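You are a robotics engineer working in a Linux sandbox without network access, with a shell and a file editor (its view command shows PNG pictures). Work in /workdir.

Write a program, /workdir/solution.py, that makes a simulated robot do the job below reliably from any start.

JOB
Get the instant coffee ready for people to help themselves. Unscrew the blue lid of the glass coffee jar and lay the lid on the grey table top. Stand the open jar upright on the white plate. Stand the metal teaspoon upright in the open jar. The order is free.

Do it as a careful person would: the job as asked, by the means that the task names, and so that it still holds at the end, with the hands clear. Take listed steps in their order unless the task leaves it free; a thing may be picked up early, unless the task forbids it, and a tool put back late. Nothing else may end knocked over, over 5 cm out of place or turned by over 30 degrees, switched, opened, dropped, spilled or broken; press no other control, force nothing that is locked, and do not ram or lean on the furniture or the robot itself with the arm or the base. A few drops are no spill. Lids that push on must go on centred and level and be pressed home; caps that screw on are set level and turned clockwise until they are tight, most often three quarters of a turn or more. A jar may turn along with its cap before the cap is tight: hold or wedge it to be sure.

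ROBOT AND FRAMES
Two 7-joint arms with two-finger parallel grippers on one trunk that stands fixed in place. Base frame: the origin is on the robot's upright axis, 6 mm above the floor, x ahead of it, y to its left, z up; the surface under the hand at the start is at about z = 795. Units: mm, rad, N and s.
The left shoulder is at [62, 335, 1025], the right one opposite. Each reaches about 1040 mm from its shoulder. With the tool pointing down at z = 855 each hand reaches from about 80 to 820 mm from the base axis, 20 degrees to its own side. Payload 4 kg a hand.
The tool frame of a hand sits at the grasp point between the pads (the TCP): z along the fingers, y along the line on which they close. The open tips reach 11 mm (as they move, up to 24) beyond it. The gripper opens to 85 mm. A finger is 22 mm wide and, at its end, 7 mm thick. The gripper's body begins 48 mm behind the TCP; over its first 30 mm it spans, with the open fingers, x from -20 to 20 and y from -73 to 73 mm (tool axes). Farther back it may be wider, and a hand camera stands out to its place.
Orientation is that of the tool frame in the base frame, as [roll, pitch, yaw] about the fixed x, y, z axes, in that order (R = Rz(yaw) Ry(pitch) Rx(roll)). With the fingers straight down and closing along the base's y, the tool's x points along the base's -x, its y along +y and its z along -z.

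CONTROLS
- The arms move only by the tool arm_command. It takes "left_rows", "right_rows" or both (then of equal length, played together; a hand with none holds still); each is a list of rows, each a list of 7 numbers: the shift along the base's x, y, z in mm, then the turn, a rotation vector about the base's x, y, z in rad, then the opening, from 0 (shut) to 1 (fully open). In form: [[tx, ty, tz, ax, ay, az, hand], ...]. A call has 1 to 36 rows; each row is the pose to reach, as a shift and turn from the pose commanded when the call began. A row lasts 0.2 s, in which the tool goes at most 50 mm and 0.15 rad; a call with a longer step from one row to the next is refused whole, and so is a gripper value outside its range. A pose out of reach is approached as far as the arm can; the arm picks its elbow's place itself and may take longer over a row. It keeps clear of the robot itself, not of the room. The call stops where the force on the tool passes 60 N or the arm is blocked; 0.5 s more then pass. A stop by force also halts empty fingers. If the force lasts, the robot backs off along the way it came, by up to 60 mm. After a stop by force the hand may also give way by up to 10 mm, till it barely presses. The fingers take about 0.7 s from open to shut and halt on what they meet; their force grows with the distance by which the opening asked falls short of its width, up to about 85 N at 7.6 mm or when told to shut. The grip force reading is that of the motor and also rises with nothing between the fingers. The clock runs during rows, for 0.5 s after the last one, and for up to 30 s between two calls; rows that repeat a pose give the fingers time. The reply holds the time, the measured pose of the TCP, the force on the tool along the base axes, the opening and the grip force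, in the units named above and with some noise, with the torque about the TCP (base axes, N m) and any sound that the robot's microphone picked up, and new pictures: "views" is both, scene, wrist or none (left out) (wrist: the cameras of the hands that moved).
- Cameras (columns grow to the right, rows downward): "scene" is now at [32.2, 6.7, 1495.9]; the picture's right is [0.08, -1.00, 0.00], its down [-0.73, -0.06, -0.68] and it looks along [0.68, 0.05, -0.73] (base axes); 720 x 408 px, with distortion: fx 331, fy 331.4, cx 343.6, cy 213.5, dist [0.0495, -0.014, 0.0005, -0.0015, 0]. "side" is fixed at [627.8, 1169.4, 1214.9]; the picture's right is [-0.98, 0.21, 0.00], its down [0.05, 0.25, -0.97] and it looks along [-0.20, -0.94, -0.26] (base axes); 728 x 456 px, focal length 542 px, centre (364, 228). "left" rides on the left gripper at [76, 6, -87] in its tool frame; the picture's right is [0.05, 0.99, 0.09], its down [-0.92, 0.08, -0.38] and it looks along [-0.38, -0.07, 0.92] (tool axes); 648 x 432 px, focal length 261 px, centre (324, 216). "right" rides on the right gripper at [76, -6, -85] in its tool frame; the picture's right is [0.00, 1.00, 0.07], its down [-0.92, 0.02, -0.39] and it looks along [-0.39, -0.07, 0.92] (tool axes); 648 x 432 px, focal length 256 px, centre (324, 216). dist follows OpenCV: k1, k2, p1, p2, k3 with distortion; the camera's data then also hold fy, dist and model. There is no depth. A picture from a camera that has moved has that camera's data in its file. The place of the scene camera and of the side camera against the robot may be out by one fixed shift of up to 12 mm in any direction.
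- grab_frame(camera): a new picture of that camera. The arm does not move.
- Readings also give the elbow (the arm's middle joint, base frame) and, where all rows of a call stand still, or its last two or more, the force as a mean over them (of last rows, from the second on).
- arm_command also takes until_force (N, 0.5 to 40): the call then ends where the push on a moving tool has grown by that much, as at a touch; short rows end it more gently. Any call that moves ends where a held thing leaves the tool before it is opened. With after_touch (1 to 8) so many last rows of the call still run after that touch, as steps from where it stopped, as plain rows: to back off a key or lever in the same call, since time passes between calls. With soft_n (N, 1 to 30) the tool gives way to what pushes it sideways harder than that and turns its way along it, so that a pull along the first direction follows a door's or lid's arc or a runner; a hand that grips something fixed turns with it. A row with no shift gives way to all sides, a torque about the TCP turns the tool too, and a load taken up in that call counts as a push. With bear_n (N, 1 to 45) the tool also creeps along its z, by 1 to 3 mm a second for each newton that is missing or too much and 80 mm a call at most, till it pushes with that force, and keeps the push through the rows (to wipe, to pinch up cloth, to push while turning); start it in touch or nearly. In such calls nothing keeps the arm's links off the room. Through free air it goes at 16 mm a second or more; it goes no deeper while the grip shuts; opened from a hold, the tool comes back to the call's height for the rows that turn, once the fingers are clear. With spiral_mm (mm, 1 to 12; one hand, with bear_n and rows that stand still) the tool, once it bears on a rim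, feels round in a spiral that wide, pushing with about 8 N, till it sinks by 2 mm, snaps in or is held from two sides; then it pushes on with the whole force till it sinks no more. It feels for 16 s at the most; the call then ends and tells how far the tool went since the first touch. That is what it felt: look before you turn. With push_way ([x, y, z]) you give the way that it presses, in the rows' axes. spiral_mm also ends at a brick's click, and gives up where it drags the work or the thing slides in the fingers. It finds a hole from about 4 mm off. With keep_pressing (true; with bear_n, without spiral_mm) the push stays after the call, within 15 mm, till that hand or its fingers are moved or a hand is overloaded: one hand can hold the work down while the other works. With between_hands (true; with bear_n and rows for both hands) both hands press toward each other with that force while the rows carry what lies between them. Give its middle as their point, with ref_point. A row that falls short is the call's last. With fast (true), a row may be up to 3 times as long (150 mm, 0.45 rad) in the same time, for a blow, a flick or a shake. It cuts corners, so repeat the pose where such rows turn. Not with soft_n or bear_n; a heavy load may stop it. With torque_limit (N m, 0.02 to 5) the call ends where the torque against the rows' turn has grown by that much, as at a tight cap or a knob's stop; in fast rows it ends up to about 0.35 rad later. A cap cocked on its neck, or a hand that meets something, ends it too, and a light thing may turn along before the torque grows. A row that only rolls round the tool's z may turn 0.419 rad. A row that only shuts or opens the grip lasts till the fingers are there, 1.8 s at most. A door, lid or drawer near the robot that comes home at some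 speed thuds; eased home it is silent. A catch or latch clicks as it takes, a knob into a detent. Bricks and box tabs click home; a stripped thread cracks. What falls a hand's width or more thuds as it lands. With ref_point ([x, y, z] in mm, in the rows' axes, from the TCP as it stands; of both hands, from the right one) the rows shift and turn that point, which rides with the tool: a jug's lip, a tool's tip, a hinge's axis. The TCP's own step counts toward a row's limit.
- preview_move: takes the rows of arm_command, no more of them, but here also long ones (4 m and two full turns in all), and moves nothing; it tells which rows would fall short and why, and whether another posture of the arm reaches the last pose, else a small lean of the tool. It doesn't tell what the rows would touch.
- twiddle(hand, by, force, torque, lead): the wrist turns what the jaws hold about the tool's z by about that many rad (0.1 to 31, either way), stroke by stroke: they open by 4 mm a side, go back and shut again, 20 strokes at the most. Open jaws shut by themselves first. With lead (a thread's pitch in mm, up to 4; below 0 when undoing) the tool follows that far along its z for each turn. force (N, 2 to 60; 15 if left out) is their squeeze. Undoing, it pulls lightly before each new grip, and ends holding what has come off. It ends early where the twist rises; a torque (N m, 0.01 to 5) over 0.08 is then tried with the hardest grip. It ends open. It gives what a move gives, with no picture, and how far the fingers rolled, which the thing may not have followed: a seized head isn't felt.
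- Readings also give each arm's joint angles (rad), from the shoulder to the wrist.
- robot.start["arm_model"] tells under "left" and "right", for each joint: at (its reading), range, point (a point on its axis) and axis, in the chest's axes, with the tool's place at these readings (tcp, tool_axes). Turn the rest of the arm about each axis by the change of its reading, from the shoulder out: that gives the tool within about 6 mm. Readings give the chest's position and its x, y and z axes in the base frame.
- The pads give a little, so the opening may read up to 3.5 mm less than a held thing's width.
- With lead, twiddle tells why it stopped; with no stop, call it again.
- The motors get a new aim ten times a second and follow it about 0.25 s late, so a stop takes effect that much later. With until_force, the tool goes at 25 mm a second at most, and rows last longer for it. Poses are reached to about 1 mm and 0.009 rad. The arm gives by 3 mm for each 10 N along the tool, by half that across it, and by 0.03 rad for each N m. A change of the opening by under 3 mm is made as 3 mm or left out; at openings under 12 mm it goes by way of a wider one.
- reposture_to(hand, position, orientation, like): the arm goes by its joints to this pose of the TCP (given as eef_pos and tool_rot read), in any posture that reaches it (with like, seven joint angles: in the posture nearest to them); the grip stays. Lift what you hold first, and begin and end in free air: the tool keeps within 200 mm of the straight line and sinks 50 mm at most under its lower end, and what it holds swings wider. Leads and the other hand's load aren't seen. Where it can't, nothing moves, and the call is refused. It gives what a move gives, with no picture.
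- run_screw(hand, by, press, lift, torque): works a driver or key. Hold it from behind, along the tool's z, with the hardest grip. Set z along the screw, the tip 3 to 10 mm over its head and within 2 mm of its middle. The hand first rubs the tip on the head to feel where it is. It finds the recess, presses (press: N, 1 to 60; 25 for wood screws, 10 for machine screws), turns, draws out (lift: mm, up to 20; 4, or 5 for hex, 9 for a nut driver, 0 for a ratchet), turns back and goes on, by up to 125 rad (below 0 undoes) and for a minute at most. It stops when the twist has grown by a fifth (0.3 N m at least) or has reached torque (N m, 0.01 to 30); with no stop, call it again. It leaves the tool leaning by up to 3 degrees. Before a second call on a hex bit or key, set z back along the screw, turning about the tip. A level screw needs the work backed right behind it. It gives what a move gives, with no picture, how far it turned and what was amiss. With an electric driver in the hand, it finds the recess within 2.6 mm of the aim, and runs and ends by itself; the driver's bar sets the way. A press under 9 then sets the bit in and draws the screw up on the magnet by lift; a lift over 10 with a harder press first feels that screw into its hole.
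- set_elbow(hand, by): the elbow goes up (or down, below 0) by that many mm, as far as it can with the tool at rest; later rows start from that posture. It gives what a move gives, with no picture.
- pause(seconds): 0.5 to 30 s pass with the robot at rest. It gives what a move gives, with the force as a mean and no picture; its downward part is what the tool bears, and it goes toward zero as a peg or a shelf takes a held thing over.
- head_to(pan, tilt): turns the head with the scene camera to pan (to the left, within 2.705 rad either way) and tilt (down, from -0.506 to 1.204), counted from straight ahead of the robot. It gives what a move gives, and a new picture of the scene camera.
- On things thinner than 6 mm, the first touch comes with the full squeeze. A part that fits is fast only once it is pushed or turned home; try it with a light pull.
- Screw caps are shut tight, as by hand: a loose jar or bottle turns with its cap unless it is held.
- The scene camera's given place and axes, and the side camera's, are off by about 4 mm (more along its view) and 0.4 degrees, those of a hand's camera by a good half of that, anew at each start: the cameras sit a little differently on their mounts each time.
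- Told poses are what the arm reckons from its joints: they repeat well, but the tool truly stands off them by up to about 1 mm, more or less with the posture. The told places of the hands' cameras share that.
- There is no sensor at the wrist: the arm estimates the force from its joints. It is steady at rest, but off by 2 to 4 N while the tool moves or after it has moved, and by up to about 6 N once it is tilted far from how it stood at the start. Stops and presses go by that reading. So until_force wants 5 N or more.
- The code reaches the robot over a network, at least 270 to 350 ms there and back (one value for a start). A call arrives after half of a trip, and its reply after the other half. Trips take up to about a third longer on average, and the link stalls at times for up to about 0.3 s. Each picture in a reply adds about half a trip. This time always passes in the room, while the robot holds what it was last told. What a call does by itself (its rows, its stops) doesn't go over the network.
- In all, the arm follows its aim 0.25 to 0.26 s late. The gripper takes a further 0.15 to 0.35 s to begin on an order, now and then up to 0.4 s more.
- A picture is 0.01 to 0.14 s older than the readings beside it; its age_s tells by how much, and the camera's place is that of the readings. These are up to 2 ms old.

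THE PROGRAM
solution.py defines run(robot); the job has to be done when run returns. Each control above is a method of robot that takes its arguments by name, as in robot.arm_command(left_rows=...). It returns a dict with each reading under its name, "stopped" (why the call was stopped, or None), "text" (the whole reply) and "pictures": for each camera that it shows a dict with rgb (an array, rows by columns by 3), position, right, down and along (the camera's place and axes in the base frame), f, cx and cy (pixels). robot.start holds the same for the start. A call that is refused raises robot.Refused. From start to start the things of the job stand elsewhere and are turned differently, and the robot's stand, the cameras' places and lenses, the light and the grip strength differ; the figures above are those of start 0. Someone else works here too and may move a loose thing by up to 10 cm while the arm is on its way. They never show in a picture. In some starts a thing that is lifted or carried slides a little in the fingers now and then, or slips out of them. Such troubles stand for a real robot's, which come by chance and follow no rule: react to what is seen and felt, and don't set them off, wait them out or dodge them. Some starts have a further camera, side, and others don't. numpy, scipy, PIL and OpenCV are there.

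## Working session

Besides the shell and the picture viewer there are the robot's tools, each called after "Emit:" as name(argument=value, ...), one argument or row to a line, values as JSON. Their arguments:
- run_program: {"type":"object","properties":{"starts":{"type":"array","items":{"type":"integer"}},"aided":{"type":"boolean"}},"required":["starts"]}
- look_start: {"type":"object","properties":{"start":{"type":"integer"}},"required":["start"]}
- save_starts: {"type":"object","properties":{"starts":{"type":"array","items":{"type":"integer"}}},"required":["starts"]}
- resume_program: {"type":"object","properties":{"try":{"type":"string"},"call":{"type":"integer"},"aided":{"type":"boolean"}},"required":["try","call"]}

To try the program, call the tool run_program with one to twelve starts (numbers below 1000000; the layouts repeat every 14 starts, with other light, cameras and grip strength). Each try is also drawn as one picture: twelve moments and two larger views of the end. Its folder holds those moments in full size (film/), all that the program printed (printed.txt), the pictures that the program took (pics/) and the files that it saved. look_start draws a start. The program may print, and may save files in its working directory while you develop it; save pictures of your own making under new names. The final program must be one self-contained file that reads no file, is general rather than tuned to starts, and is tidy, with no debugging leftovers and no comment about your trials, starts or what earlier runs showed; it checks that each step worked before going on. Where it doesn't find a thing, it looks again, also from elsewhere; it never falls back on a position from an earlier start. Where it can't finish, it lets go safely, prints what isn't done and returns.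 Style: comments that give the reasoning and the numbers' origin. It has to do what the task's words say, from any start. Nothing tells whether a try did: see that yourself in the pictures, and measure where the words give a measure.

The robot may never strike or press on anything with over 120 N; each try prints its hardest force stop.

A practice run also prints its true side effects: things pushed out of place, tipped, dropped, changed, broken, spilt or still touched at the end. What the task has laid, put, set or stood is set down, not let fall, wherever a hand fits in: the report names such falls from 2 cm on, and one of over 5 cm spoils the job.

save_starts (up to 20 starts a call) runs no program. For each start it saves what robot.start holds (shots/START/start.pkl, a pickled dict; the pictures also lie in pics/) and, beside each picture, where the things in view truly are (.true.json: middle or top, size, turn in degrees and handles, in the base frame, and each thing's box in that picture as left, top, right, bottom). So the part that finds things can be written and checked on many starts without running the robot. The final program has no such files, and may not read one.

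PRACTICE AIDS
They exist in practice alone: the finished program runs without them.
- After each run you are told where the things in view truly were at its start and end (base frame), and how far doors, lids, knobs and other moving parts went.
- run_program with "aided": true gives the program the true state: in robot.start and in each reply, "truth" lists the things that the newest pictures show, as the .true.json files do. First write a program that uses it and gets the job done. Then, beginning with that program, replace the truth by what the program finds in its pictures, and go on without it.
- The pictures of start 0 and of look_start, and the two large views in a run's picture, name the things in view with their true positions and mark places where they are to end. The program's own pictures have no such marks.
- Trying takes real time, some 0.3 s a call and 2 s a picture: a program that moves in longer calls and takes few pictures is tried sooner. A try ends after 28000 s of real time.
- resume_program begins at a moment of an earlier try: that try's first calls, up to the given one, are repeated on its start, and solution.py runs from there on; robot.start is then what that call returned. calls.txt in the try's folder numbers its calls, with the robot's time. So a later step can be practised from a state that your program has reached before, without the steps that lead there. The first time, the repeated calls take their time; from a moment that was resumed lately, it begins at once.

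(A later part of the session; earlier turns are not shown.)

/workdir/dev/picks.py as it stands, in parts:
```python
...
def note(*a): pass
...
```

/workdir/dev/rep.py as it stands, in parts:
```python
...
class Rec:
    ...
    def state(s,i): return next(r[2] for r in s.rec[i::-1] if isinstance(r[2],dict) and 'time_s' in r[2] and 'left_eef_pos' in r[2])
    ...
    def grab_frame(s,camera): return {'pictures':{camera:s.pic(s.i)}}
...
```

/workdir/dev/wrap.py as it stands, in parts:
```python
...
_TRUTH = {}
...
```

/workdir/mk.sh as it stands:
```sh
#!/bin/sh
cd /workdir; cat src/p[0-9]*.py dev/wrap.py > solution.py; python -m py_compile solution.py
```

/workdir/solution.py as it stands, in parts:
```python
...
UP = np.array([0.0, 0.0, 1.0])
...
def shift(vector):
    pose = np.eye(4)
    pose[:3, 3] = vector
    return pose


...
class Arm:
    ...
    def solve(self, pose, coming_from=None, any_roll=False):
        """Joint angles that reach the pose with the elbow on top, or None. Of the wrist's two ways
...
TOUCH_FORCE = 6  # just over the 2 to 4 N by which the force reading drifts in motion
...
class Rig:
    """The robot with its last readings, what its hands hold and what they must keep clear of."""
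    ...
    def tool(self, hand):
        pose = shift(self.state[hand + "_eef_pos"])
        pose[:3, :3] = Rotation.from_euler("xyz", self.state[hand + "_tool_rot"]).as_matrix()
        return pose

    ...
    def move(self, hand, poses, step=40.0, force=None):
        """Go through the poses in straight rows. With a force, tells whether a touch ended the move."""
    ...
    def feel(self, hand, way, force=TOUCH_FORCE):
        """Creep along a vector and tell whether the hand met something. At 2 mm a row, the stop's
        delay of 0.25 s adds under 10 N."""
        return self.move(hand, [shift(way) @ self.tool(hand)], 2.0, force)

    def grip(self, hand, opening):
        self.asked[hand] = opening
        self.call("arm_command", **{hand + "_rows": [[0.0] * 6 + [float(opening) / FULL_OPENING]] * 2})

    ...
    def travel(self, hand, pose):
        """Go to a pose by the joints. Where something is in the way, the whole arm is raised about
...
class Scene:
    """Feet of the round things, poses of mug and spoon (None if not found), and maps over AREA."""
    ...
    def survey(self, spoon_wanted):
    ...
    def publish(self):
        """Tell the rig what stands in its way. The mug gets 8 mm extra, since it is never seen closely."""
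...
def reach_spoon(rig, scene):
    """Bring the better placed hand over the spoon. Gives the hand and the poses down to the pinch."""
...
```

View /tmp/b.png

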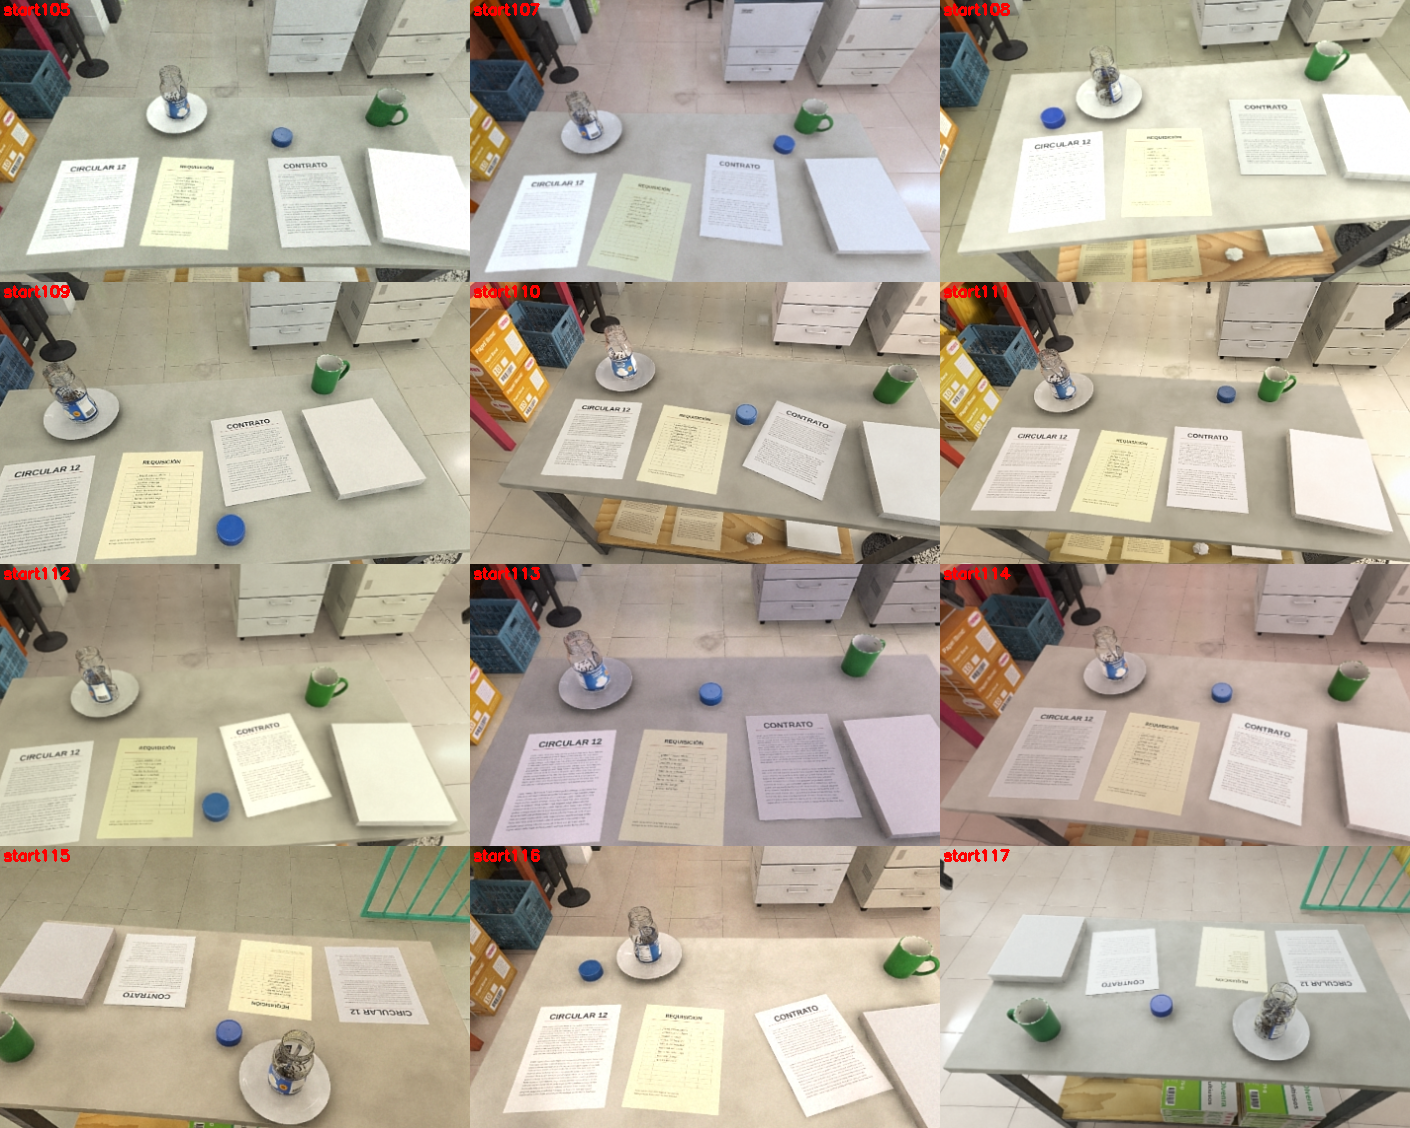

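View /tmp/a.png

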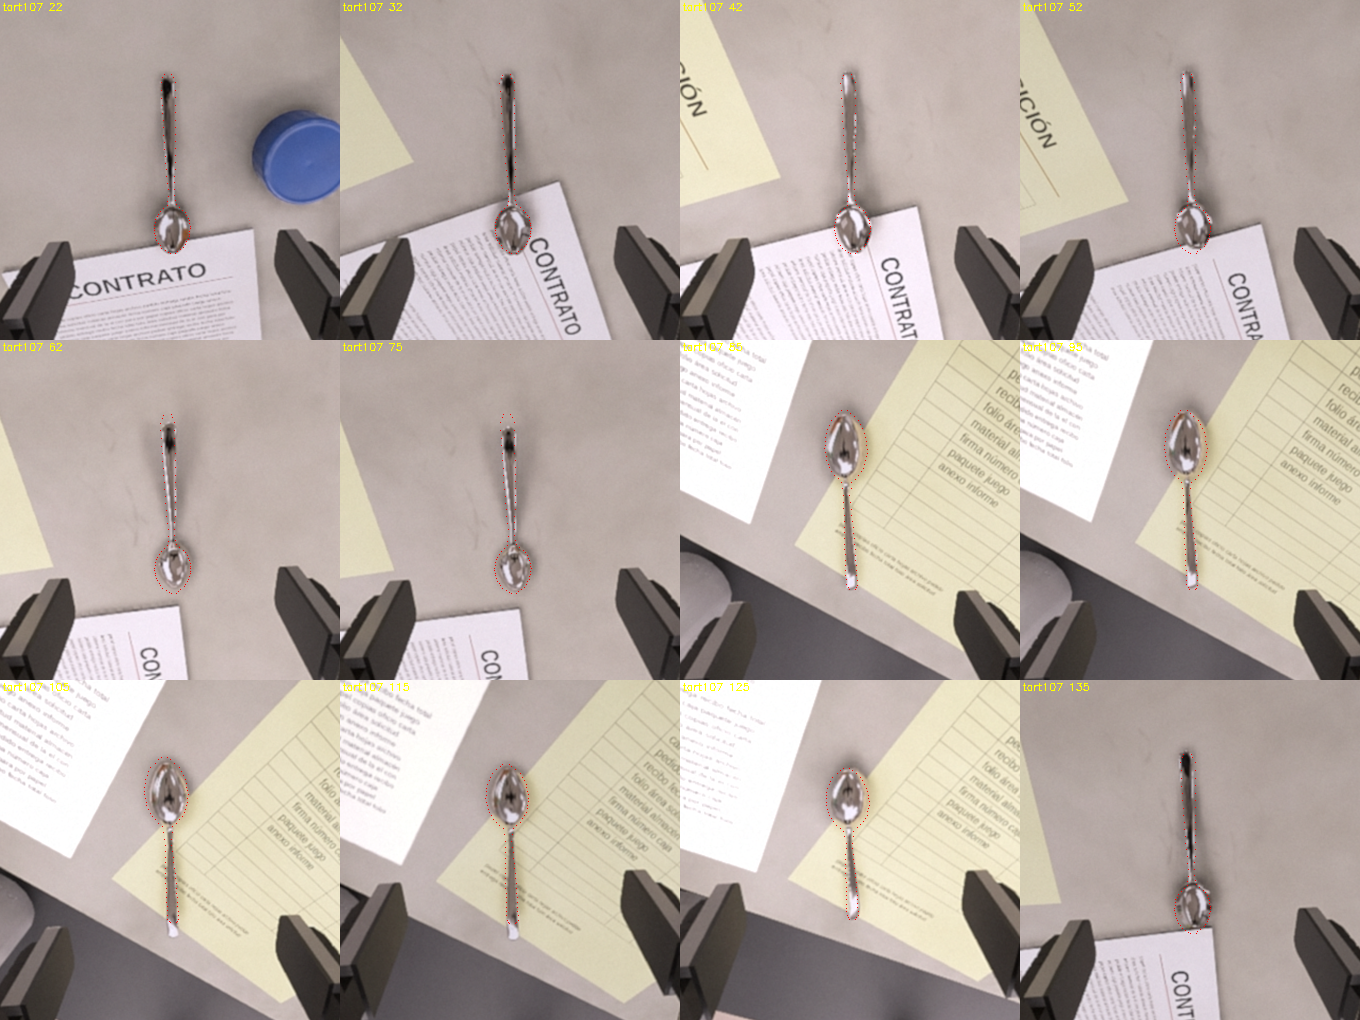

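```bash
cd /workdir && cat dev/wrap.py; sed -n '280,294p;314,328p' runs/053_start107/calls.txt | cut -c1-260; cat src/p3_motion.py
```

```text
# ======================= development wrapper (not part of the final program) =======================
import pickle, time, traceback
np.set_printoptions(precision=1, suppress=True, linewidth=250, legacy='1.25')
_LOG = open('log.txt', 'w') if not globals().get('OFFLINE') else None
_TRUTH = {}
def _fmt(x):
    if isinstance(x, (float, np.floating)): return '%.2f' % x
    if isinstance(x, (list, tuple)): return '(' + ' '.join(map(_fmt, x)) + ')'
    return str(x)
def _err(scene, name):
    t = _TRUTH.get({'jar': 'coffee jar', 'plate': 'side plate', 'spoon': 'teaspoon'}.get(name, name)); v = getattr(scene, name)
    if v is None: return name + ' None'
    p = v[:3, 3] if v.ndim == 2 else v
    if not t: return f'{name} {p}' + (' yaw %.0f' % np.degrees(bearing(v[:, 0])) if v.ndim == 2 else '')
    return f"{name} {p} err {p - np.array(t['centre'][:2] + [t['foot_top_z'][0]])}" + (' dyaw %.0f' % np.degrees(wrap(bearing(v[:, 0]) - np.radians(t['yaw']))) if v.ndim == 2 else '')
def note(*a):
    if a[0] == 'survey': a = ('SURVEY z', a[1].table, *[_err(a[1], n) + ';' for n in ('jar', 'lid', 'plate', 'spoon', 'mug')])
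    if a[0] == 'close_in': a = ('CLOSE', _err(a[2], a[1]))
    print(' '.join(map(_fmt, a)), file=_LOG, flush=True)
class _Spy:
    def __init__(s, r): s.r = r; s.start = r.start; s.Refused = r.Refused; s.n = 0; s.rec = [('start', {}, s.pack(r.start))]; s.see(r.start)
    def pack(s, o):
        o = dict(o); o['pictures'] = {k: dict(v, rgb=cv2.imencode('.png', v['rgb'])[1].tobytes()) for k, v in (o.get('pictures') or {}).items()}; return o
    def see(s, o):
        for t in o.get('truth') or []:
            old = _TRUTH.get(t['name']); _TRUTH[t['name']] = t
            if 'centre' in t and old and (np.abs(np.subtract(t['centre'], old['centre'])).max() > 2 or abs(t.get('tilt', 0) - old.get('tilt', 0)) > 2): note('   TRUTH', t['name'], t['centre'], t.get('yaw'), t.get('tilt'))
    def __getattr__(s, name):
        def f(**k):
            s.n += 1
            try: o = getattr(s.r, name)(**k)
            except s.r.Refused as e:
                note(f'#{s.n}', name, 'REFUSED', str(e)[:200]); s.rec.append((name, k, str(e))); raise
            s.rec.append((name, k, s.pack(o)))
            h = k.get('hand') or ('left' if 'left_rows' in k else 'right'); who = '/'.join(x.name for x in traceback.extract_stack()[-5:-1] if x.name not in ('call', 'run', '_real_run'))
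            if 'time_s' in o:
                note(f'#{s.n} t{o["time_s"]:.0f}', who, h[0].upper(), np.array(o[h + '_eef_pos']), 'F', np.array(o[h + '_ft_force']), 'w', o[h + '_grip_width'], o[h + '_grasp_force'], 'q', np.array(o[h + '_joint angles']), 'STOP ' + o['stopped'][:150] if o['stopped'] else '', *[f'{x}={o[x]}' for x in o if 'sound' in x or 'hear' in x])
            else: note(f'#{s.n}', name, k)
            s.see(o)
            return o
        return f
_real_run = run
def run(robot):
    spy = _Spy(robot); t0 = time.time(); c0 = time.process_time()
    try: _real_run(spy)
    finally:
        pickle.dump(spy.rec, open('rec.pkl', 'wb')); print('calls', spy.n, 'real %.0f cpu %.0f' % (time.time() - t0, time.process_time() - c0))
280 765.6 s arm_command
281 767.4 s arm_command
282 771.1 s arm_command
283 772.2 s arm_command
284 773.9 s arm_command
285 775.6 s arm_command
286 777.6 s arm_command
287 781.2 s reposture_to
288 783.6 s reposture_to
289 785.9 s arm_command
290 789.1 s reposture_to
291 792.3 s reposture_to
292 792.7 s grab_frame
293 793.2 s grab_frame
294 795.6 s reposture_to
314 848.2 s arm_command
315 849.2 s arm_command
316 850.9 s arm_command
317 852.5 s arm_command
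318 854.6 s arm_command
319 858.1 s reposture_to
320 860.4 s reposture_to
321 862.5 s arm_command
322 865.7 s reposture_to
323 868.9 s reposture_to
324 869.2 s grab_frame
325 869.8 s grab_frame
326 872.3 s reposture_to
327 874.6 s reposture_to
328 875.0 s grab_frame


# ---------------------------------------------------------------------------------------------
# Moving
# ---------------------------------------------------------------------------------------------

TOUCH_FORCE = 6  # just over the 2 to 4 N by which the force reading drifts in motion
SHAPES = {  # points on each thing, in its own frame
    "jar": rings([(JAR_RADIUS, z) for z in (0, 40, 80, 125)] + [(LID_RADIUS, LID_SEAT + LID_HEIGHT)]),
    "lid": rings([(LID_RADIUS, 0), (LID_RADIUS, LID_HEIGHT)]),
    "mug": np.vstack([rings([(MUG_RADIUS, 0), (MUG_RADIUS, MUG_HEIGHT)]),
                      grid([MUG_RADIUS + MUG_HANDLE], [-10, 10], [15, MUG_HEIGHT]).reshape(-1, 3)]),
    "spoon": np.array([(x - SPOON_LENGTH / 2, side * y, z) for x, y, z in SPOON_SHAPE for side in (-1, 1)]),
}
GRIP_WIDTHS = {"jar": (69, 83.5), "lid": (57, 70), "spoon": (1.2, 33)}  # readings that mean "held"


class Setback(Exception):
    """A step did not work out. The hands let go, and the table is surveyed anew."""


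def between(start, end, count):
    """So many poses on the straight way from one pose to another, the last being the end."""
    move, spin = end[:3, 3] - start[:3, 3], turn_between(start, end)
    return [shift(move * t) @ turn(spin * t, start[:3, 3]) @ start for t in np.arange(1, count + 1) / count]


class Rig:
    """The robot with its last readings, what its hands hold and what they must keep clear of."""

    def __init__(self, robot):
        self.robot, self.state = robot, robot.start
        self.arms = {hand: Arm(robot.start, hand) for hand in SIDE}
        self.asked = {hand: self.width(hand) for hand in SIDE}
        self.camera_error = {hand: np.zeros(3) for hand in SIDE}
        self.loads = {}  # hand: (name of the thing, its pose in the tool frame)
        # Upright cylinders as (name, foot, radius, height). Until the first survey the jar
        # could stand anywhere on a top whose height is known only roughly.
        self.obstacles = [("table", TABLE_GUESS * UP, np.inf, JAR_HEIGHT + 50)]

    def call(self, control, **arguments):
        self.state = getattr(self.robot, control)(**arguments)
        return self.state["stopped"]

    def tool(self, hand):
        pose = shift(self.state[hand + "_eef_pos"])
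        pose[:3, :3] = Rotation.from_euler("xyz", self.state[hand + "_tool_rot"]).as_matrix()
        return pose

    def angles(self, hand):
        return np.array(self.state[hand + "_joint angles"])

    def width(self, hand):
        return self.state[hand + "_grip_width"]

    def held(self, hand):
        """The pose of what the hand holds."""
        if hand not in self.loads:
            raise Setback(f"the {hand} hand has lost what it held")
        return self.tool(hand) @ self.loads[hand][1]

    def holder(self, name):
        """The hand that holds the thing, or None. The fingers' opening tells if it has slipped out."""
        for hand, (load, _) in list(self.loads.items()):
            if not GRIP_WIDTHS[load][0] < self.width(hand) < GRIP_WIDTHS[load][1]:
                del self.loads[hand]
        return next((hand for hand, (load, _) in self.loads.items() if load == name), None)

    def parts(self, hand, angles=None, opening=None, loaded=False):
        """The arm as clouds of points, by default as it stands and without its load."""
        on_tool = hand_parts(round(self.width(hand) if opening is None else opening))
        if loaded and hand in self.loads:
            on_tool = on_tool + [placed(self.loads[hand][1], SHAPES[self.loads[hand][0]])]
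        return self.arms[hand].parts(self.angles(hand) if angles is None else angles, on_tool)

    def shoot(self, camera, arms_in_front=SIDE):
        """A new picture, the parts of the robot that may show in it, and the tool that it rides on."""
        picture = self.robot.grab_frame(camera=camera)["pictures"][camera]
        screens = [part for hand in arms_in_front for part in self.parts(hand)
                   if np.linalg.norm(part.mean(0) - picture["position"]) > 40]  # not its own housing
        return picture, screens, self.tool(camera) if camera in SIDE else np.eye(4)

    def look(self, camera, shot=None):
        picture, screens, tool = shot or self.shoot(camera)
        return View(picture, screens, tool[:3, :3] @ self.camera_error.get(camera, np.zeros(3)))

    def gap(self, points, ignore=()):
        """The least distance from the points to an obstacle."""
        return min([np.maximum(apart(points, foot) - radius, points[..., 2] - foot[2] - height).min()
                    for name, foot, radius, height in self.obstacles if name not in ignore], default=np.inf)

    def arm_gap(self, hand, postures, opening=None):
        """The least distance from the arm in these postures to the other arm, loads included."""
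        other = cKDTree(np.vstack(self.parts(OTHER[hand], loaded=True)))
        points = np.vstack([part for angles in postures for part in self.parts(hand, angles, opening, True)])
        return other.query(points, distance_upper_bound=150)[0].min()

    def feasible(self, hand, poses, opening, margin, ignore=("table",), coming_from=None):
        """The arm's postures in the poses, if it reaches them all and keeps the margin; else None."""
        postures = self.arms[hand].follow(poses, coming_from)
        if postures and all(self.gap(np.vstack(self.parts(hand, one, opening)), ignore) > margin for one in postures):
            return postures
        return None

    def strain(self, hand, poses, coming_from=None):
        """How near the poses take the joints to the ends of their ranges; inf if out of reach."""
        arm = self.arms[hand]
        postures = arm.follow(poses, coming_from)
        if postures is None:
            return np.inf
        return np.mean(((2 * np.array(postures) - arm.low - arm.high) / (arm.high - arm.low)) ** 4)

    def outward(self, hand, point):
        return heading(bearing(point - self.arms[hand].shoulder))

    def leaning(self, hand, pose, most, pivot=None):
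        """The pose, leant about the pivot toward the shoulder no more than its reach needs; or None."""
        pivot = pose[:3, 3] if pivot is None else pivot
        axis = np.cross(self.outward(hand, pivot), UP)
        options = (turn(axis * lean, pivot) @ pose for lean in np.arange(0, most + 1e-6, 0.025))
        return next((option for option in options if self.arms[hand].solve(option, any_roll=True) is not None), None)

    def above(self, hand, pose, height):
        return None if pose is None else self.leaning(hand, shift(height * UP) @ pose, 0.5)

    def move(self, hand, poses, step=40.0, force=None):
        """Go through the poses in straight rows. With a force, tells whether a touch ended the move."""
        if any(pose is None for pose in poses):
            raise Setback("a move is out of reach")
        path = [self.tool(hand)]
        for pose in poses:
            rows = max(np.linalg.norm(pose[:3, 3] - path[-1][:3, 3]) / step,
                       np.linalg.norm(turn_between(path[-1], pose)) / 0.12, 1)
            path += between(path[-1], pose, int(np.ceil(rows)))
        for first in range(1, len(path), 36):
            start, opening = self.tool(hand), min(self.asked[hand] / FULL_OPENING, 1)
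            rows = [np.r_[pose[:3, 3] - start[:3, 3], turn_between(start, pose), opening].tolist()
                    for pose in path[first:first + 36]]
            stopped = self.call("arm_command", **{hand + "_rows": rows}, **({"until_force": force} if force else {}))
            if stopped and force and "force" in stopped:
                return True
            if stopped:
                raise Setback(stopped)
        if np.linalg.norm(self.tool(hand)[:3, 3] - path[-1][:3, 3]) > 8:
            raise Setback(f"the {hand} hand fell short of its aim")
        return False

    def feel(self, hand, way, force=TOUCH_FORCE):
        """Creep along a vector and tell whether the hand met something. At 2 mm a row, the stop's
        delay of 0.25 s adds under 10 N."""
        return self.move(hand, [shift(way) @ self.tool(hand)], 2.0, force)

    def grip(self, hand, opening):
        self.asked[hand] = opening
        self.call("arm_command", **{hand + "_rows": [[0.0] * 6 + [float(opening) / FULL_OPENING]] * 2})

    def take(self, hand, name, pose):
        """Shut the fingers on a thing at that pose, and tell by their opening whether they have it."""
        self.grip(hand, 0)
        if GRIP_WIDTHS[name][0] < self.width(hand) < GRIP_WIDTHS[name][1]:
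            self.loads[hand] = (name, np.linalg.solve(self.tool(hand), pose))
        return hand in self.loads

    def release(self, hand, opening=FULL_OPENING):
        self.grip(hand, opening)
        self.loads.pop(hand, None)

    def close_on(self, hand, name):
        """Shut the fingers to just under a thing's width, and tell whether it is between them."""
        self.grip(hand, max(GRIP_WIDTHS[name][0] - 3, 0))
        return self.width(hand) > GRIP_WIDTHS[name][0]

    def leave(self, hand, name, way_out, opening=FULL_OPENING):
        """Let go of a thing that has been set down, and draw back through the poses to just clear of it.
        It can cling to the open hand, so there the fingers feel for it and, if need be, set it down anew."""
        if self.holder(name) != hand:
            raise Setback(f"the {name} has slipped out")
        start = self.tool(hand)
        self.release(hand, opening)
        for _ in range(3):
            self.move(hand, [shift((self.tool(hand) - start)[:3, 3]) @ pose for pose in way_out], 8.0)
            came_along = self.close_on(hand, name)
            if came_along:
                self.move(hand, way_out[-2::-1] + [start], 4.0, TOUCH_FORCE)
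            self.release(hand, opening)
            if not came_along:
                return
        raise Setback(f"the {name} does not come free of the hand")

    def travel(self, hand, pose):
        """Go to a pose by the joints. Where something is in the way, the whole arm is raised about
        its shoulder at one end of the way or both, which is within reach from any posture."""
        arm, start = self.arms[hand], self.angles(hand)
        goal = None if pose is None else arm.solve(pose)
        if goal is None:
            raise Setback(f"the {hand} hand cannot reach its aim")
        if np.allclose(self.tool(hand)[:3], pose[:3], atol=(0.02, 0.02, 0.02, 2)) and start[5] * goal[5] > 0:
            return

        def steps(a, b):
            return np.linspace(a, b, 2 + int(np.abs((b - a) * (12, 12, 8, 10, 4, 6, 3)).max()))[1:]

        def slack(postures):
            """By how much the arm keeps over 35 mm from things and 50 mm from the other arm."""
            return min(min(self.gap(np.vstack(self.parts(hand, angles, loaded=True))) for angles in postures) - 35,
                       self.arm_gap(hand, postures) - 50)

        enough = min(0, slack([start, goal]) - 2)
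        raised, best = -arm.signs * np.eye(7)[1], (-np.inf, None)
        for first, last in sorted(itertools.product((0, 0.15, 0.35, 0.6), repeat=2), key=sum):
            route = [start] + [start + first * raised] * (first > 0) + [goal + last * raised] * (last > 0) + [goal]
            best = max(best, (slack(np.vstack([steps(*leg) for leg in zip(route, route[1:])])), route),
                       key=lambda option: option[0])
            if best[0] >= enough:
                break
        if best[0] < min(enough, -20):
            raise Setback(f"the {hand} arm has no clear way")
        for angles in [angles for leg in zip(best[1], best[1][1:]) for angles in arm.stages(*leg)]:
            aim = arm.chain(angles)[1]
            try:
                stopped = self.call("reposture_to", hand=hand, position=aim[:3, 3].tolist(), like=angles.tolist(),
                                    orientation=Rotation.from_matrix(aim[:3, :3]).as_euler("xyz").tolist())
                if stopped:
                    raise Setback(stopped)
            except self.robot.Refused:  # it wants more room between the hands than rows do
                self.move(hand, [arm.chain(step)[1] for step in steps(self.angles(hand), angles)])
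```

```bash
cd /workdir && sed -n 1,226p src/p1_geometry.py
```

```text
"""Open the coffee jar, lay its lid on the table, stand it on the plate and stand the spoon in it.

The program works in rounds: it surveys the table, does the first step that is still missing and
surveys again. A thing that was moved or has slipped away is thus simply found anew.

  Jar:   one hand holds it by its waist from the side, the other unscrews the lid from above and
         lays it on bare table top; then the first hand carries the jar low over to the plate.
  Spoon: it is shorter than the jar is deep, so it can be set down in there only by fingers that
         point along it. One hand picks it off the table and offers the handle to the other.

Lengths are in mm, forces in N, angles in rad. A pose is a 4 x 4 matrix in the base frame.
"""
import functools
import itertools
import warnings

import cv2
import numpy as np
from scipy import ndimage
from scipy.spatial import cKDTree
from scipy.spatial.transform import Rotation

warnings.filterwarnings("ignore", category=RuntimeWarning)  # NaN stands for "not seen" throughout

# Sizes of the things, as measured on them. Fits and grips allow for a few percent either way.
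JAR_PROFILE = ((34, 3), (38, 10), (38.5, 38), (35, 60), (38.5, 88), (38.5, 110))  # the coffee's (radius, height)
JAR_RADIUS, JAR_HEIGHT, JAR_FLOOR = 40, 163, 7
WAIST_HEIGHT = 65
LID_RADIUS, LID_HEIGHT, LID_SEAT = 32.5, 26, 141  # seat: the lid's lower edge over the jar's foot
PLATE_RADIUS, PLATE_HEIGHT, PLATE_FLOOR, PLATE_WELL = 100, 20, 6, 60
WELL_PLAY = 22  # the jar's foot is 26 mm smaller than the plate's flat well; 4 go to seeing
MUG_RADIUS, MUG_HEIGHT, MUG_HANDLE = 39, 95, 38
TABLE_DEPTH, TABLE_WIDTH = 600, 1200
TABLE_GUESS = 795  # the top's height as the task gives it; the survey measures it
SPOON_LENGTH, SPOON_NECK = 140, 94
SPOON_SHAPE = np.array([  # from the handle's end: distance, half width, height over the table
    (0, 2.5, 2), (5, 4.8, 3), (50, 3.9, 8), (85, 2.2, 13), (94, 3.5, 11), (100, 9.5, 11),
    (107, 13, 11), (116, 14.5, 11), (126, 13, 11), (134, 9, 11), (140, 2, 11)])

UP = np.array([0.0, 0.0, 1.0])
SIDE = {"left": 1, "right": -1}
OTHER = {"left": "right", "right": "left"}
FULL_OPENING = 85


# ---------------------------------------------------------------------------------------------
# Geometry and the robot's body
# ---------------------------------------------------------------------------------------------

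def unit(vector):
    return np.asarray(vector, float) / np.linalg.norm(vector, axis=-1, keepdims=True)


def heading(angle):
    return np.array([np.cos(angle), np.sin(angle), 0.0])


def bearing(vector):
    return np.arctan2(vector[1], vector[0])


def wrap(angle):
    return (angle + np.pi) % (2 * np.pi) - np.pi


def apart(a, b):
    """Distance as seen from above."""
    return np.linalg.norm(np.asarray(a)[..., :2] - np.asarray(b)[..., :2], axis=-1)


def make_pose(position, z, x):
    """The pose with this z axis whose x axis comes nearest to the one given."""
    z = unit(z)
    x = unit(x - z * np.dot(x, z))
    pose = np.eye(4)
    pose[:3] = np.column_stack([x, np.cross(z, x), z, position])
    return pose


def shift(vector):
    pose = np.eye(4)
    pose[:3, 3] = vector
    return pose


def turn(vector, centre=(0, 0, 0)):
    """A turn by a rotation vector about a point."""
    pose = np.eye(4)
    pose[:3, :3] = cv2.Rodrigues(np.asarray(vector, float))[0]
    pose[:3, 3] = centre - pose[:3, :3] @ centre
    return pose


def turn_between(start, end):
    return Rotation.from_matrix(end[:3, :3] @ start[:3, :3].T).as_rotvec()


def placed(pose, points):
    return np.asarray(points) @ pose[:3, :3].T + pose[:3, 3]


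def grid(xs, ys, zs=0.0):
    """All combinations of the coordinates, as an array (x, y[, z], 3)."""
    points = np.stack(np.meshgrid(xs, ys, zs, indexing="ij"), -1).astype(float)
    return points if np.ndim(zs) else points[:, :, 0]


def rings(profile, count=12):
    """Points round the z axis for each (radius, height)."""
    angles = np.arange(count) * 2 * np.pi / count
    return np.array([(r * np.cos(a), r * np.sin(a), z) for r, z in profile for a in angles])


def tube(start, end, radius):
    """Points on a cylinder, close enough together to measure clearances by them."""
    axis = end - start
    heights = np.linspace(0, np.linalg.norm(axis), 8)
    across = np.eye(3)[np.argmin(np.abs(axis))]
    return placed(make_pose(start, axis, across), rings([(radius, z) for z in heights], 8))


def tip_reach(opening):
    """How far the tips stand beyond the TCP: on their 57 mm links, 11 mm open and 24 mm shut."""
    return np.sqrt(57 ** 2 - (opening / 2 - 5) ** 2) - 32.5


@functools.cache
def hand_parts(opening):
    """The hand as convex clouds of points in its tool frame, the two fingers first."""
    span, tip, inner = np.linspace, tip_reach(opening), opening / 2
    finger = grid([-11, 11], [inner, inner + 14], span(tip - 40, tip, 3)).reshape(-1, 3)
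    links = np.vstack([grid([-20, 20], [inner, inner + 22], tip - 42),
                       grid([-20, 20], [inner / 2 + 5, max(inner + 32, 50)], -55),
                       grid([-20, 20], [10, 66], -85)]).reshape(-1, 3)
    camera = grid(span(63, 98, 3), [-13, 13], span(-115, -80, 3))
    vision_module = grid(span(33, 80, 3), span(-45, 45, 4), [-165, -130])
    plug = grid([-56, -32], [-14, 14], span(-120, -80, 3))
    palm = grid([-20, 20], span(-38, 38, 3), [-78, -48])
    body = rings([(38, -78), (38, -115)] + [(46, z) for z in span(-150, -350, 6)])
    mirror = (1, -1, 1)
    parts = [finger, finger * mirror, links, links * mirror, palm, plug, body, camera, vision_module]
    return [part.reshape(-1, 3) for part in parts]


class Arm:
    """Kinematics of one arm. Its joint axes run z, y, z, y, z, y, z when all read zero."""

    def __init__(self, start, hand):
        model = start["arm_model"][hand]
        chest = shift(start["chest position"])
        chest[:3, :3] = np.transpose(start["chest axes"])
        self.readings = np.array(model["at"])
        self.points = placed(chest, model["point"])
        self.axes = unit(model["axis"] @ chest[:3, :3].T)
        self.tool = chest @ make_pose(model["tcp"], model["tool_axes"][2], model["tool_axes"][0])
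        # Near the end of a joint's range, rows make the arm swing its elbow about.
        self.low, self.high = (np.array(model["range"]) + (0.18, -0.18)).T
        self.low[3] = 0.35  # nor can it follow rows with a straight elbow

        joints, self.zero_tool = self.chain(np.zeros(7))
        self.signs = np.sign([axis[1 if i % 2 else 2] for i, (_, axis) in enumerate(joints)])
        heights = [joints[i][0][2] for i in (1, 3, 5)] + [self.zero_tool[2, 3]]
        self.shoulder = np.append(joints[0][0][:2], heights[0])
        self.upper, self.fore, self.hand = np.diff(heights)

    def chain(self, angles):
        """Each joint's point and axis, and the tool's pose."""
        motion, joints = np.eye(4), []
        for point, axis, change in zip(self.points, self.axes, angles - self.readings):
            joints.append((placed(motion, point), motion[:3, :3] @ axis))
            motion = motion @ turn(axis * change, point)
        return joints, motion @ self.tool

    def solve(self, pose, coming_from=None, any_roll=False):
        """Joint angles that reach the pose with the elbow on top, or None. Of the wrist's two ways
        to bend, rows keep the one that the arm comes from; else the less twisted is tried first."""
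        if pose is None:
            return None
        wrist = pose[:3, 3] - self.hand * pose[:3, 2] - self.shoulder
        cosine = (wrist @ wrist - self.upper ** 2 - self.fore ** 2) / (2 * self.upper * self.fore)
        if abs(cosine) > 1:
            return None
        swing, bend = bearing(wrist), np.arccos(cosine)
        lean = np.arccos(unit(wrist)[2]) - np.arctan2(self.fore * np.sin(bend), self.upper + self.fore * cosine)
        forearm = turn((0, 0, swing)) @ turn((0, lean + bend, 0))
        rest = forearm[:3, :3].T @ pose[:3, :3] @ self.zero_tool[:3, :3].T
        if rest[2, 2] > np.cos(0.3):  # with a straight wrist, small moves need large turns
            return None
        sign = 1 if rest[0, 2] >= 0 else -1
        for flip in (sign, -sign) if coming_from is None else (np.sign(coming_from[5] * self.signs[5]),):
            angles = self.signs * np.array([
                swing, lean, 0, bend, bearing(flip * rest[:, 2]), flip * np.arccos(rest[2, 2]),
                np.arctan2(flip * rest[2, 1], -flip * rest[2, 0])])
            if np.all(((self.low < angles) & (angles < self.high))[:6 if any_roll else 7]):
                return angles
        return None

    def follow(self, poses, angles=None):
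        """The postures in which rows take the arm through the poses, or None if they cannot."""
        postures = []
        for pose in poses:
            before, angles = angles, self.solve(pose, angles)
            if angles is None or before is not None and np.abs(angles - before).max() > 1.5:
                return None
            postures.append(angles)
        return postures

    def stages(self, start, end):
        """Postures on the even way from one to another, the last being the end. A reposture keeps the
        tool within 200 mm of the straight line and 50 mm under its ends, by a detour if need be. Between
        these postures the even way takes about half of that, so the arm needs no detour."""
        postures = np.linspace(start, end, 13)
        places = np.array([self.chain(angles)[1][:3, 3] for angles in postures])
        bulge = np.linalg.norm(places - np.linspace(places[0], places[-1], 13), axis=1).max()
        if bulge < 100 and places[:, 2].min() > places[[0, -1], 2].min() - 25:
            return [end]
        stop = max(postures[4:9], key=lambda angles: abs(angles[5]))  # not with a straight wrist
        return self.stages(start, stop) + self.stages(stop, end)

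    def parts(self, angles, on_tool):
        """What rides on the tool, the forearm and the upper arm, as clouds in the base frame."""
        joints, tool = self.chain(angles)
        elbow, wrist = joints[3][0], joints[5][0]
        beyond = 45 * unit(wrist - elbow)  # the joints' housings stand out past their axes
        return ([placed(tool, part) for part in on_tool]
                + [tube(elbow - beyond, wrist + beyond, 52), tube(self.shoulder, elbow, 62)])
```

```bash
cd /workdir && cat > dev/t_face.py <<'E'

def _real_run(robot):
    rig = Rig(robot); scene = Scene(rig)
    scene.survey(True); scene.table = 789.0; scene.begun = True; scene.publish(); note("survey", scene); note(_TRUTH.get('teaspoon'))
    scene.ground[..., 2] = scene.table; scene.spoon[2, 3] = scene.table
    hand, (over, near, grip) = reach_spoon(rig, scene)
    note('grip', grip, 'rel', np.linalg.solve(scene.spoon, grip))
    for clearance in (1.5, -1, -3):
        rig.grip(hand, 22); rig.travel(hand, over); rig.move(hand, [near], 10.0, TOUCH_FORCE); rig.feel(hand, -36 * UP)
        rig.move(hand, [shift(clearance * UP) @ rig.tool(hand)]); robot.grab_frame(camera=hand)
        rig.grip(hand, 0); note(rig.state['text'][:900]); robot.grab_frame(camera=hand); note(_TRUTH.get('teaspoon'))
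        try: rig.move(hand, [near], 5.0)
        except Setback as e: note(e)
        robot.grab_frame(camera=hand); note(_TRUTH.get('teaspoon'))
        rig.move(hand, [shift(4 * UP) @ grip], 5.0)
E
./mk.sh && cat dev/t_face.py >> solution.py; sed -n '305,313p' runs/053_start107/calls.txt
```

```text
305 811.6 s grab_frame
306 812.4 s grab_frame
307 828.8 s reposture_to
308 831.5 s reposture_to
309 835.5 s reposture_to
310 835.9 s grab_frame
311 841.3 s arm_command
312 842.7 s arm_command
313 844.5 s arm_command
```

Emit:
resume_program(
  try="053_start107",
  call=307,
  aided=true,
)

```text
start 107: the program ran to its end; ended at 939 s after 53 calls; force stops 0; side effects: the hand isn't clear of spoon; picture: runs/054_start107/film.png
truly, at the start (base frame, mm): coffee jar middle [632.0, -65.0, 872.0], turned -165.0 degrees; sorting table top top [454.0, -9.0, 790.0], turned -91.0 degrees; side plate middle [646.0, 331.0, 800.0], turned -25.0 degrees; teaspoon middle [601.0, -222.0, 797.0], turned 165.0 degrees; requisition form middle [336.0, 123.0, 790.0], its own corners [[206.0, 242.0, 790.0], [188.0, 27.0, 790.0], [466.0, 4.0, 790.0], [484.0, 219.0, 790.0]], 100% lying open; lid middle [632.0, -65.0, 944.0], turned -85.0 degrees; circular middle [340.0, 393.0, 790.0], its own corners [[196.0, 496.0, 790.0], [204.0, 280.0, 790.0], [483.0, 290.0, 790.0], [475.0, 506.0, 790.0]], 100% lying open; original contract middle [405.0, -151.0, 792.0], turned -97.0 degrees
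truly, at the end (base frame, mm): coffee jar middle [643.0, 333.0, 878.0], turned -144.0 degrees; sorting table top top [454.0, -9.0, 790.0], turned -91.0 degrees; side plate middle [646.0, 331.0, 800.0], turned -25.0 degrees; teaspoon middle [254.0, 236.0, 798.0], turned -11.0 degrees; requisition form middle [323.0, 126.0, 790.0], its own corners [[206.0, 258.0, 790.0], [165.0, 46.0, 790.0], [440.0, -6.0, 790.0], [480.0, 207.0, 790.0]], 100% lying open; circular middle [339.0, 393.0, 790.0], its own corners [[196.0, 496.0, 790.0], [204.0, 280.0, 790.0], [483.0, 290.0, 790.0], [475.0, 506.0, 790.0]], 100% lying open; original contract middle [405.0, -151.0, 792.0], turned -97.0 degrees
calls 53 real 268 cpu 21
```

```bash
cd /workdir && d=$(ls -d runs/* | tail -1); echo $d; sed -n '/SURVEY/,$p' $d/log.txt | sed 's/ q \[[^]]*\]//' | grep -v '^\(left\|right\|chest\|head\|time\)' | cut -c1-260
```

```text
runs/054_start107
SURVEY z 789.00 jar [642.5 331.5 796.5] err [-0.5 -1.5  0.5]; lid [ 587.5 -319.2  790.5] err [-0.5 -1.2  0.5]; plate [648.  328.  790.5] err [ 2.  -3.   0.5]; spoon [255.8 210.9 790.5] err [-1.2 -2.1 15.5] dyaw 3; mug [ 678.5 -416.5  790.5] err [13.5  7.5  0.5
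{'name': 'teaspoon', 'centre': [257.0, 213.0, 795.0], 'size': [140.0, 29.0, 14.0], 'yaw': 27.0, 'tilt': 150, 'foot_top_z': [775.0, 816.0], 'handles': [[239.0, 205.0, 794.0]]}
#18 t877 reach_spoon/close_in/travel R [ 547.7 -219.  1108.9] F [1.8 0.8 0.3] w 85.20 0.10 
#19 t881 reach_spoon/close_in/travel R [257.2 187.6 905.8] F [ 1.2  0.1 -2.7] w 85.20 0.20 
#20 grab_frame {'camera': 'right'}
spoons (([255.3 211.2] 28.21 0.48) ([351.4 223.9] 173.01 0.12) ([333.1 276.6] 1.34 0.08))
CLOSE spoon [255.3 211.2 789. ] err [-1.7 -1.8 14. ] dyaw 1
grip [[  0.9   0.5  -0.1 250.4]
 [  0.5  -0.9   0.2 203. ]
 [  0.   -0.2  -1.  817.8]
 [  0.    0.    0.    1. ]] rel [[ 1.   0.   0.  -8.2]
 [-0.  -1.   0.2 -4.8]
 [ 0.  -0.2 -1.  28.8]
 [ 0.   0.   0.   1. ]]
#21 t886 grip R [257.7 187.2 906. ] F [ 1.3  0.1 -2.6] w 21.60 0.10 
#22 t888 travel R [256.8 187.2 906.2] F [ 1.7  1.  -2.5] w 22.10 0.20 
#23 t891 move R [250.  203.3 836.9] F [ 0.3  0.1 -2.1] w 21.60 0.00 
#24 t894 feel/move R [250.7 203.6 816.8] F [ 0.3  0.5 -0.3] w 21.60 0.10 STOP stopped in row 12 (right hand): the force on the tool changed by as much as was asked; the commanded pose now lies on the row's line, as far along as 
#25 t896 move R [250.6 203.4 818.1] F [ 0.5  1.  -1.9] w 21.60 0.10 
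#26 grab_frame {'camera': 'right'}
#27 t898 grip R [250.6 203.3 818.2] F [ 0.5  1.  -1.9] w 0.00 77.40 
#28 grab_frame {'camera': 'right'}
{'name': 'teaspoon', 'centre': [257.0, 213.0, 795.0], 'size': [140.0, 29.0, 14.0], 'yaw': 27.0, 'tilt': 150, 'foot_top_z': [775.0, 816.0], 'handles': [[239.0, 205.0, 794.0]]}
#29 t900 move R [250.1 202.7 837.9] F [ 0.7  0.4 -2.2] w 0.00 78.20 
#30 grab_frame {'camera': 'right'}
{'name': 'teaspoon', 'centre': [257.0, 213.0, 795.0], 'size': [140.0, 29.0, 14.0], 'yaw': 27.0, 'tilt': 150, 'foot_top_z': [775.0, 816.0], 'handles': [[239.0, 205.0, 794.0]]}
#31 t902 move R [250.1 203.6 821.3] F [-0.6 -0.6 -0.5] w 0.00 77.50 
#32 t904 grip R [250.2 203.5 821.3] F [-0.5 -0.7 -0.6] w 22.10 0.30 
#33 t906 travel R [256.8 187.7 906.2] F [-0.1  0.5 -3.7] w 22.10 0.10 
#34 t909 move R [250.4 202.9 837.1] F [ 0.2 -0.3 -1.1] w 22.10 0.20 
#35 t913 feel/move R [250.9 202.9 816.7] F [0.4 1.1 0.2] w 22.10 0.00 STOP stopped in row 14 (right hand): the force on the tool changed by as much as was asked; the commanded pose now lies on the row's line, as far along as 
#36 t914 move R [250.9 203.  816.7] F [0.6 1.  1.4] w 22.10 0.00 
#37 grab_frame {'camera': 'right'}
#38 t916 grip R [250.9 203.2 815.6] F [1.3 0.8 0. ] w 0.00 78.30 
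   TRUTH teaspoon (256.00 217.00 795.00) 18.00 174
   TRUTH requisition form (334.00 123.00 790.00) None None
#39 grab_frame {'camera': 'right'}
{'name': 'teaspoon', 'centre': [255.0, 218.0, 796.0], 'size': [140.0, 29.0, 14.0], 'yaw': 13.0, 'tilt': 176, 'foot_top_z': [784.0, 808.0], 'handles': [[237.0, 214.0, 795.0]]}
#40 t918 move R [249.6 202.5 838.4] F [ 0.9  0.7 -2.6] w 0.00 78.10 
#41 grab_frame {'camera': 'right'}
{'name': 'teaspoon', 'centre': [256.0, 219.0, 798.0], 'size': [140.0, 29.0, 14.0], 'yaw': 13.0, 'tilt': 176, 'foot_top_z': [787.0, 810.0], 'handles': [[237.0, 215.0, 800.0]]}
#42 t921 move R [250.2 202.8 820.7] F [ 1.8 -0.2 -0.9] w 0.00 77.60 
#43 t922 grip R [250.3 202.8 821. ] F [ 1.2 -0.4 -0.5] w 22.10 0.00 
   TRUTH teaspoon (256.00 225.00 798.00) -5.00 176
#44 t924 travel R [257.6 186.9 906.8] F [-0.1  2.1 -4.2] w 22.10 0.10 
#45 t928 move R [249.7 203.8 836.3] F [ 0.8  0.8 -1.8] w 22.10 0.00 
#46 t931 feel/move R [249.8 203.9 816.9] F [ 1.   1.4 -0.4] w 22.10 0.10 STOP stopped in row 12 (right hand): the force on the tool changed by as much as was asked; the commanded pose now lies on the row's line, as far along as 
#47 t932 move R [249.9 204.3 816.8] F [0.6 0.8 3.2] w 22.10 0.00 
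#48 grab_frame {'camera': 'right'}
#49 t934 grip R [249.7 203.6 814.2] F [ 0.4  1.6 -1.6] w 0.00 77.80 
   TRUTH teaspoon (253.00 236.00 798.00) -11.00 176
   TRUTH requisition form (322.00 126.00 790.00) None None
#50 grab_frame {'camera': 'right'}
{'name': 'teaspoon', 'centre': [253.0, 236.0, 798.0], 'size': [140.0, 29.0, 14.0], 'yaw': -11.0, 'tilt': 176, 'foot_top_z': [787.0, 810.0], 'handles': [[234.0, 240.0, 800.0]]}
#51 t936 move R [250.3 203.3 837.6] F [ 0.5  0.4 -4.6] w 0.00 78.10 
#52 grab_frame {'camera': 'right'}
{'name': 'teaspoon', 'centre': [254.0, 236.0, 798.0], 'size': [140.0, 29.0, 14.0], 'yaw': -11.0, 'tilt': 176, 'foot_top_z': [787.0, 810.0], 'handles': [[235.0, 239.0, 800.0]]}
#53 t939 move R [250.6 202.5 821.5] F [ 1.6  1.1 -1.6] w 0.00 78.40 
```

```bash
cd /workdir && cp dev/final_051.py solution.py; d=runs/054_start107; ls $d/pics | grep png | tail -12; python - <<'E'
import glob,cv2,numpy as np
F=sorted(glob.glob('/workdir/runs/054_start107/pics/*right.png'))[-9:]
I=[cv2.resize(cv2.imread(f)[140:420,190:470],None,fx=1.6,fy=1.6,interpolation=cv2.INTER_CUBIC) for f in F]
cv2.imwrite('/tmp/a.png',np.vstack([np.hstack(I[i:i+3]) for i in (0,3,6)]))
E
```

```text
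367_right.png
368_scene.png
371_right.png
377_right.png
379_right.png
381_right.png
389_right.png
391_right.png
393_right.png
400_right.png
402_right.png
404_right.png
```

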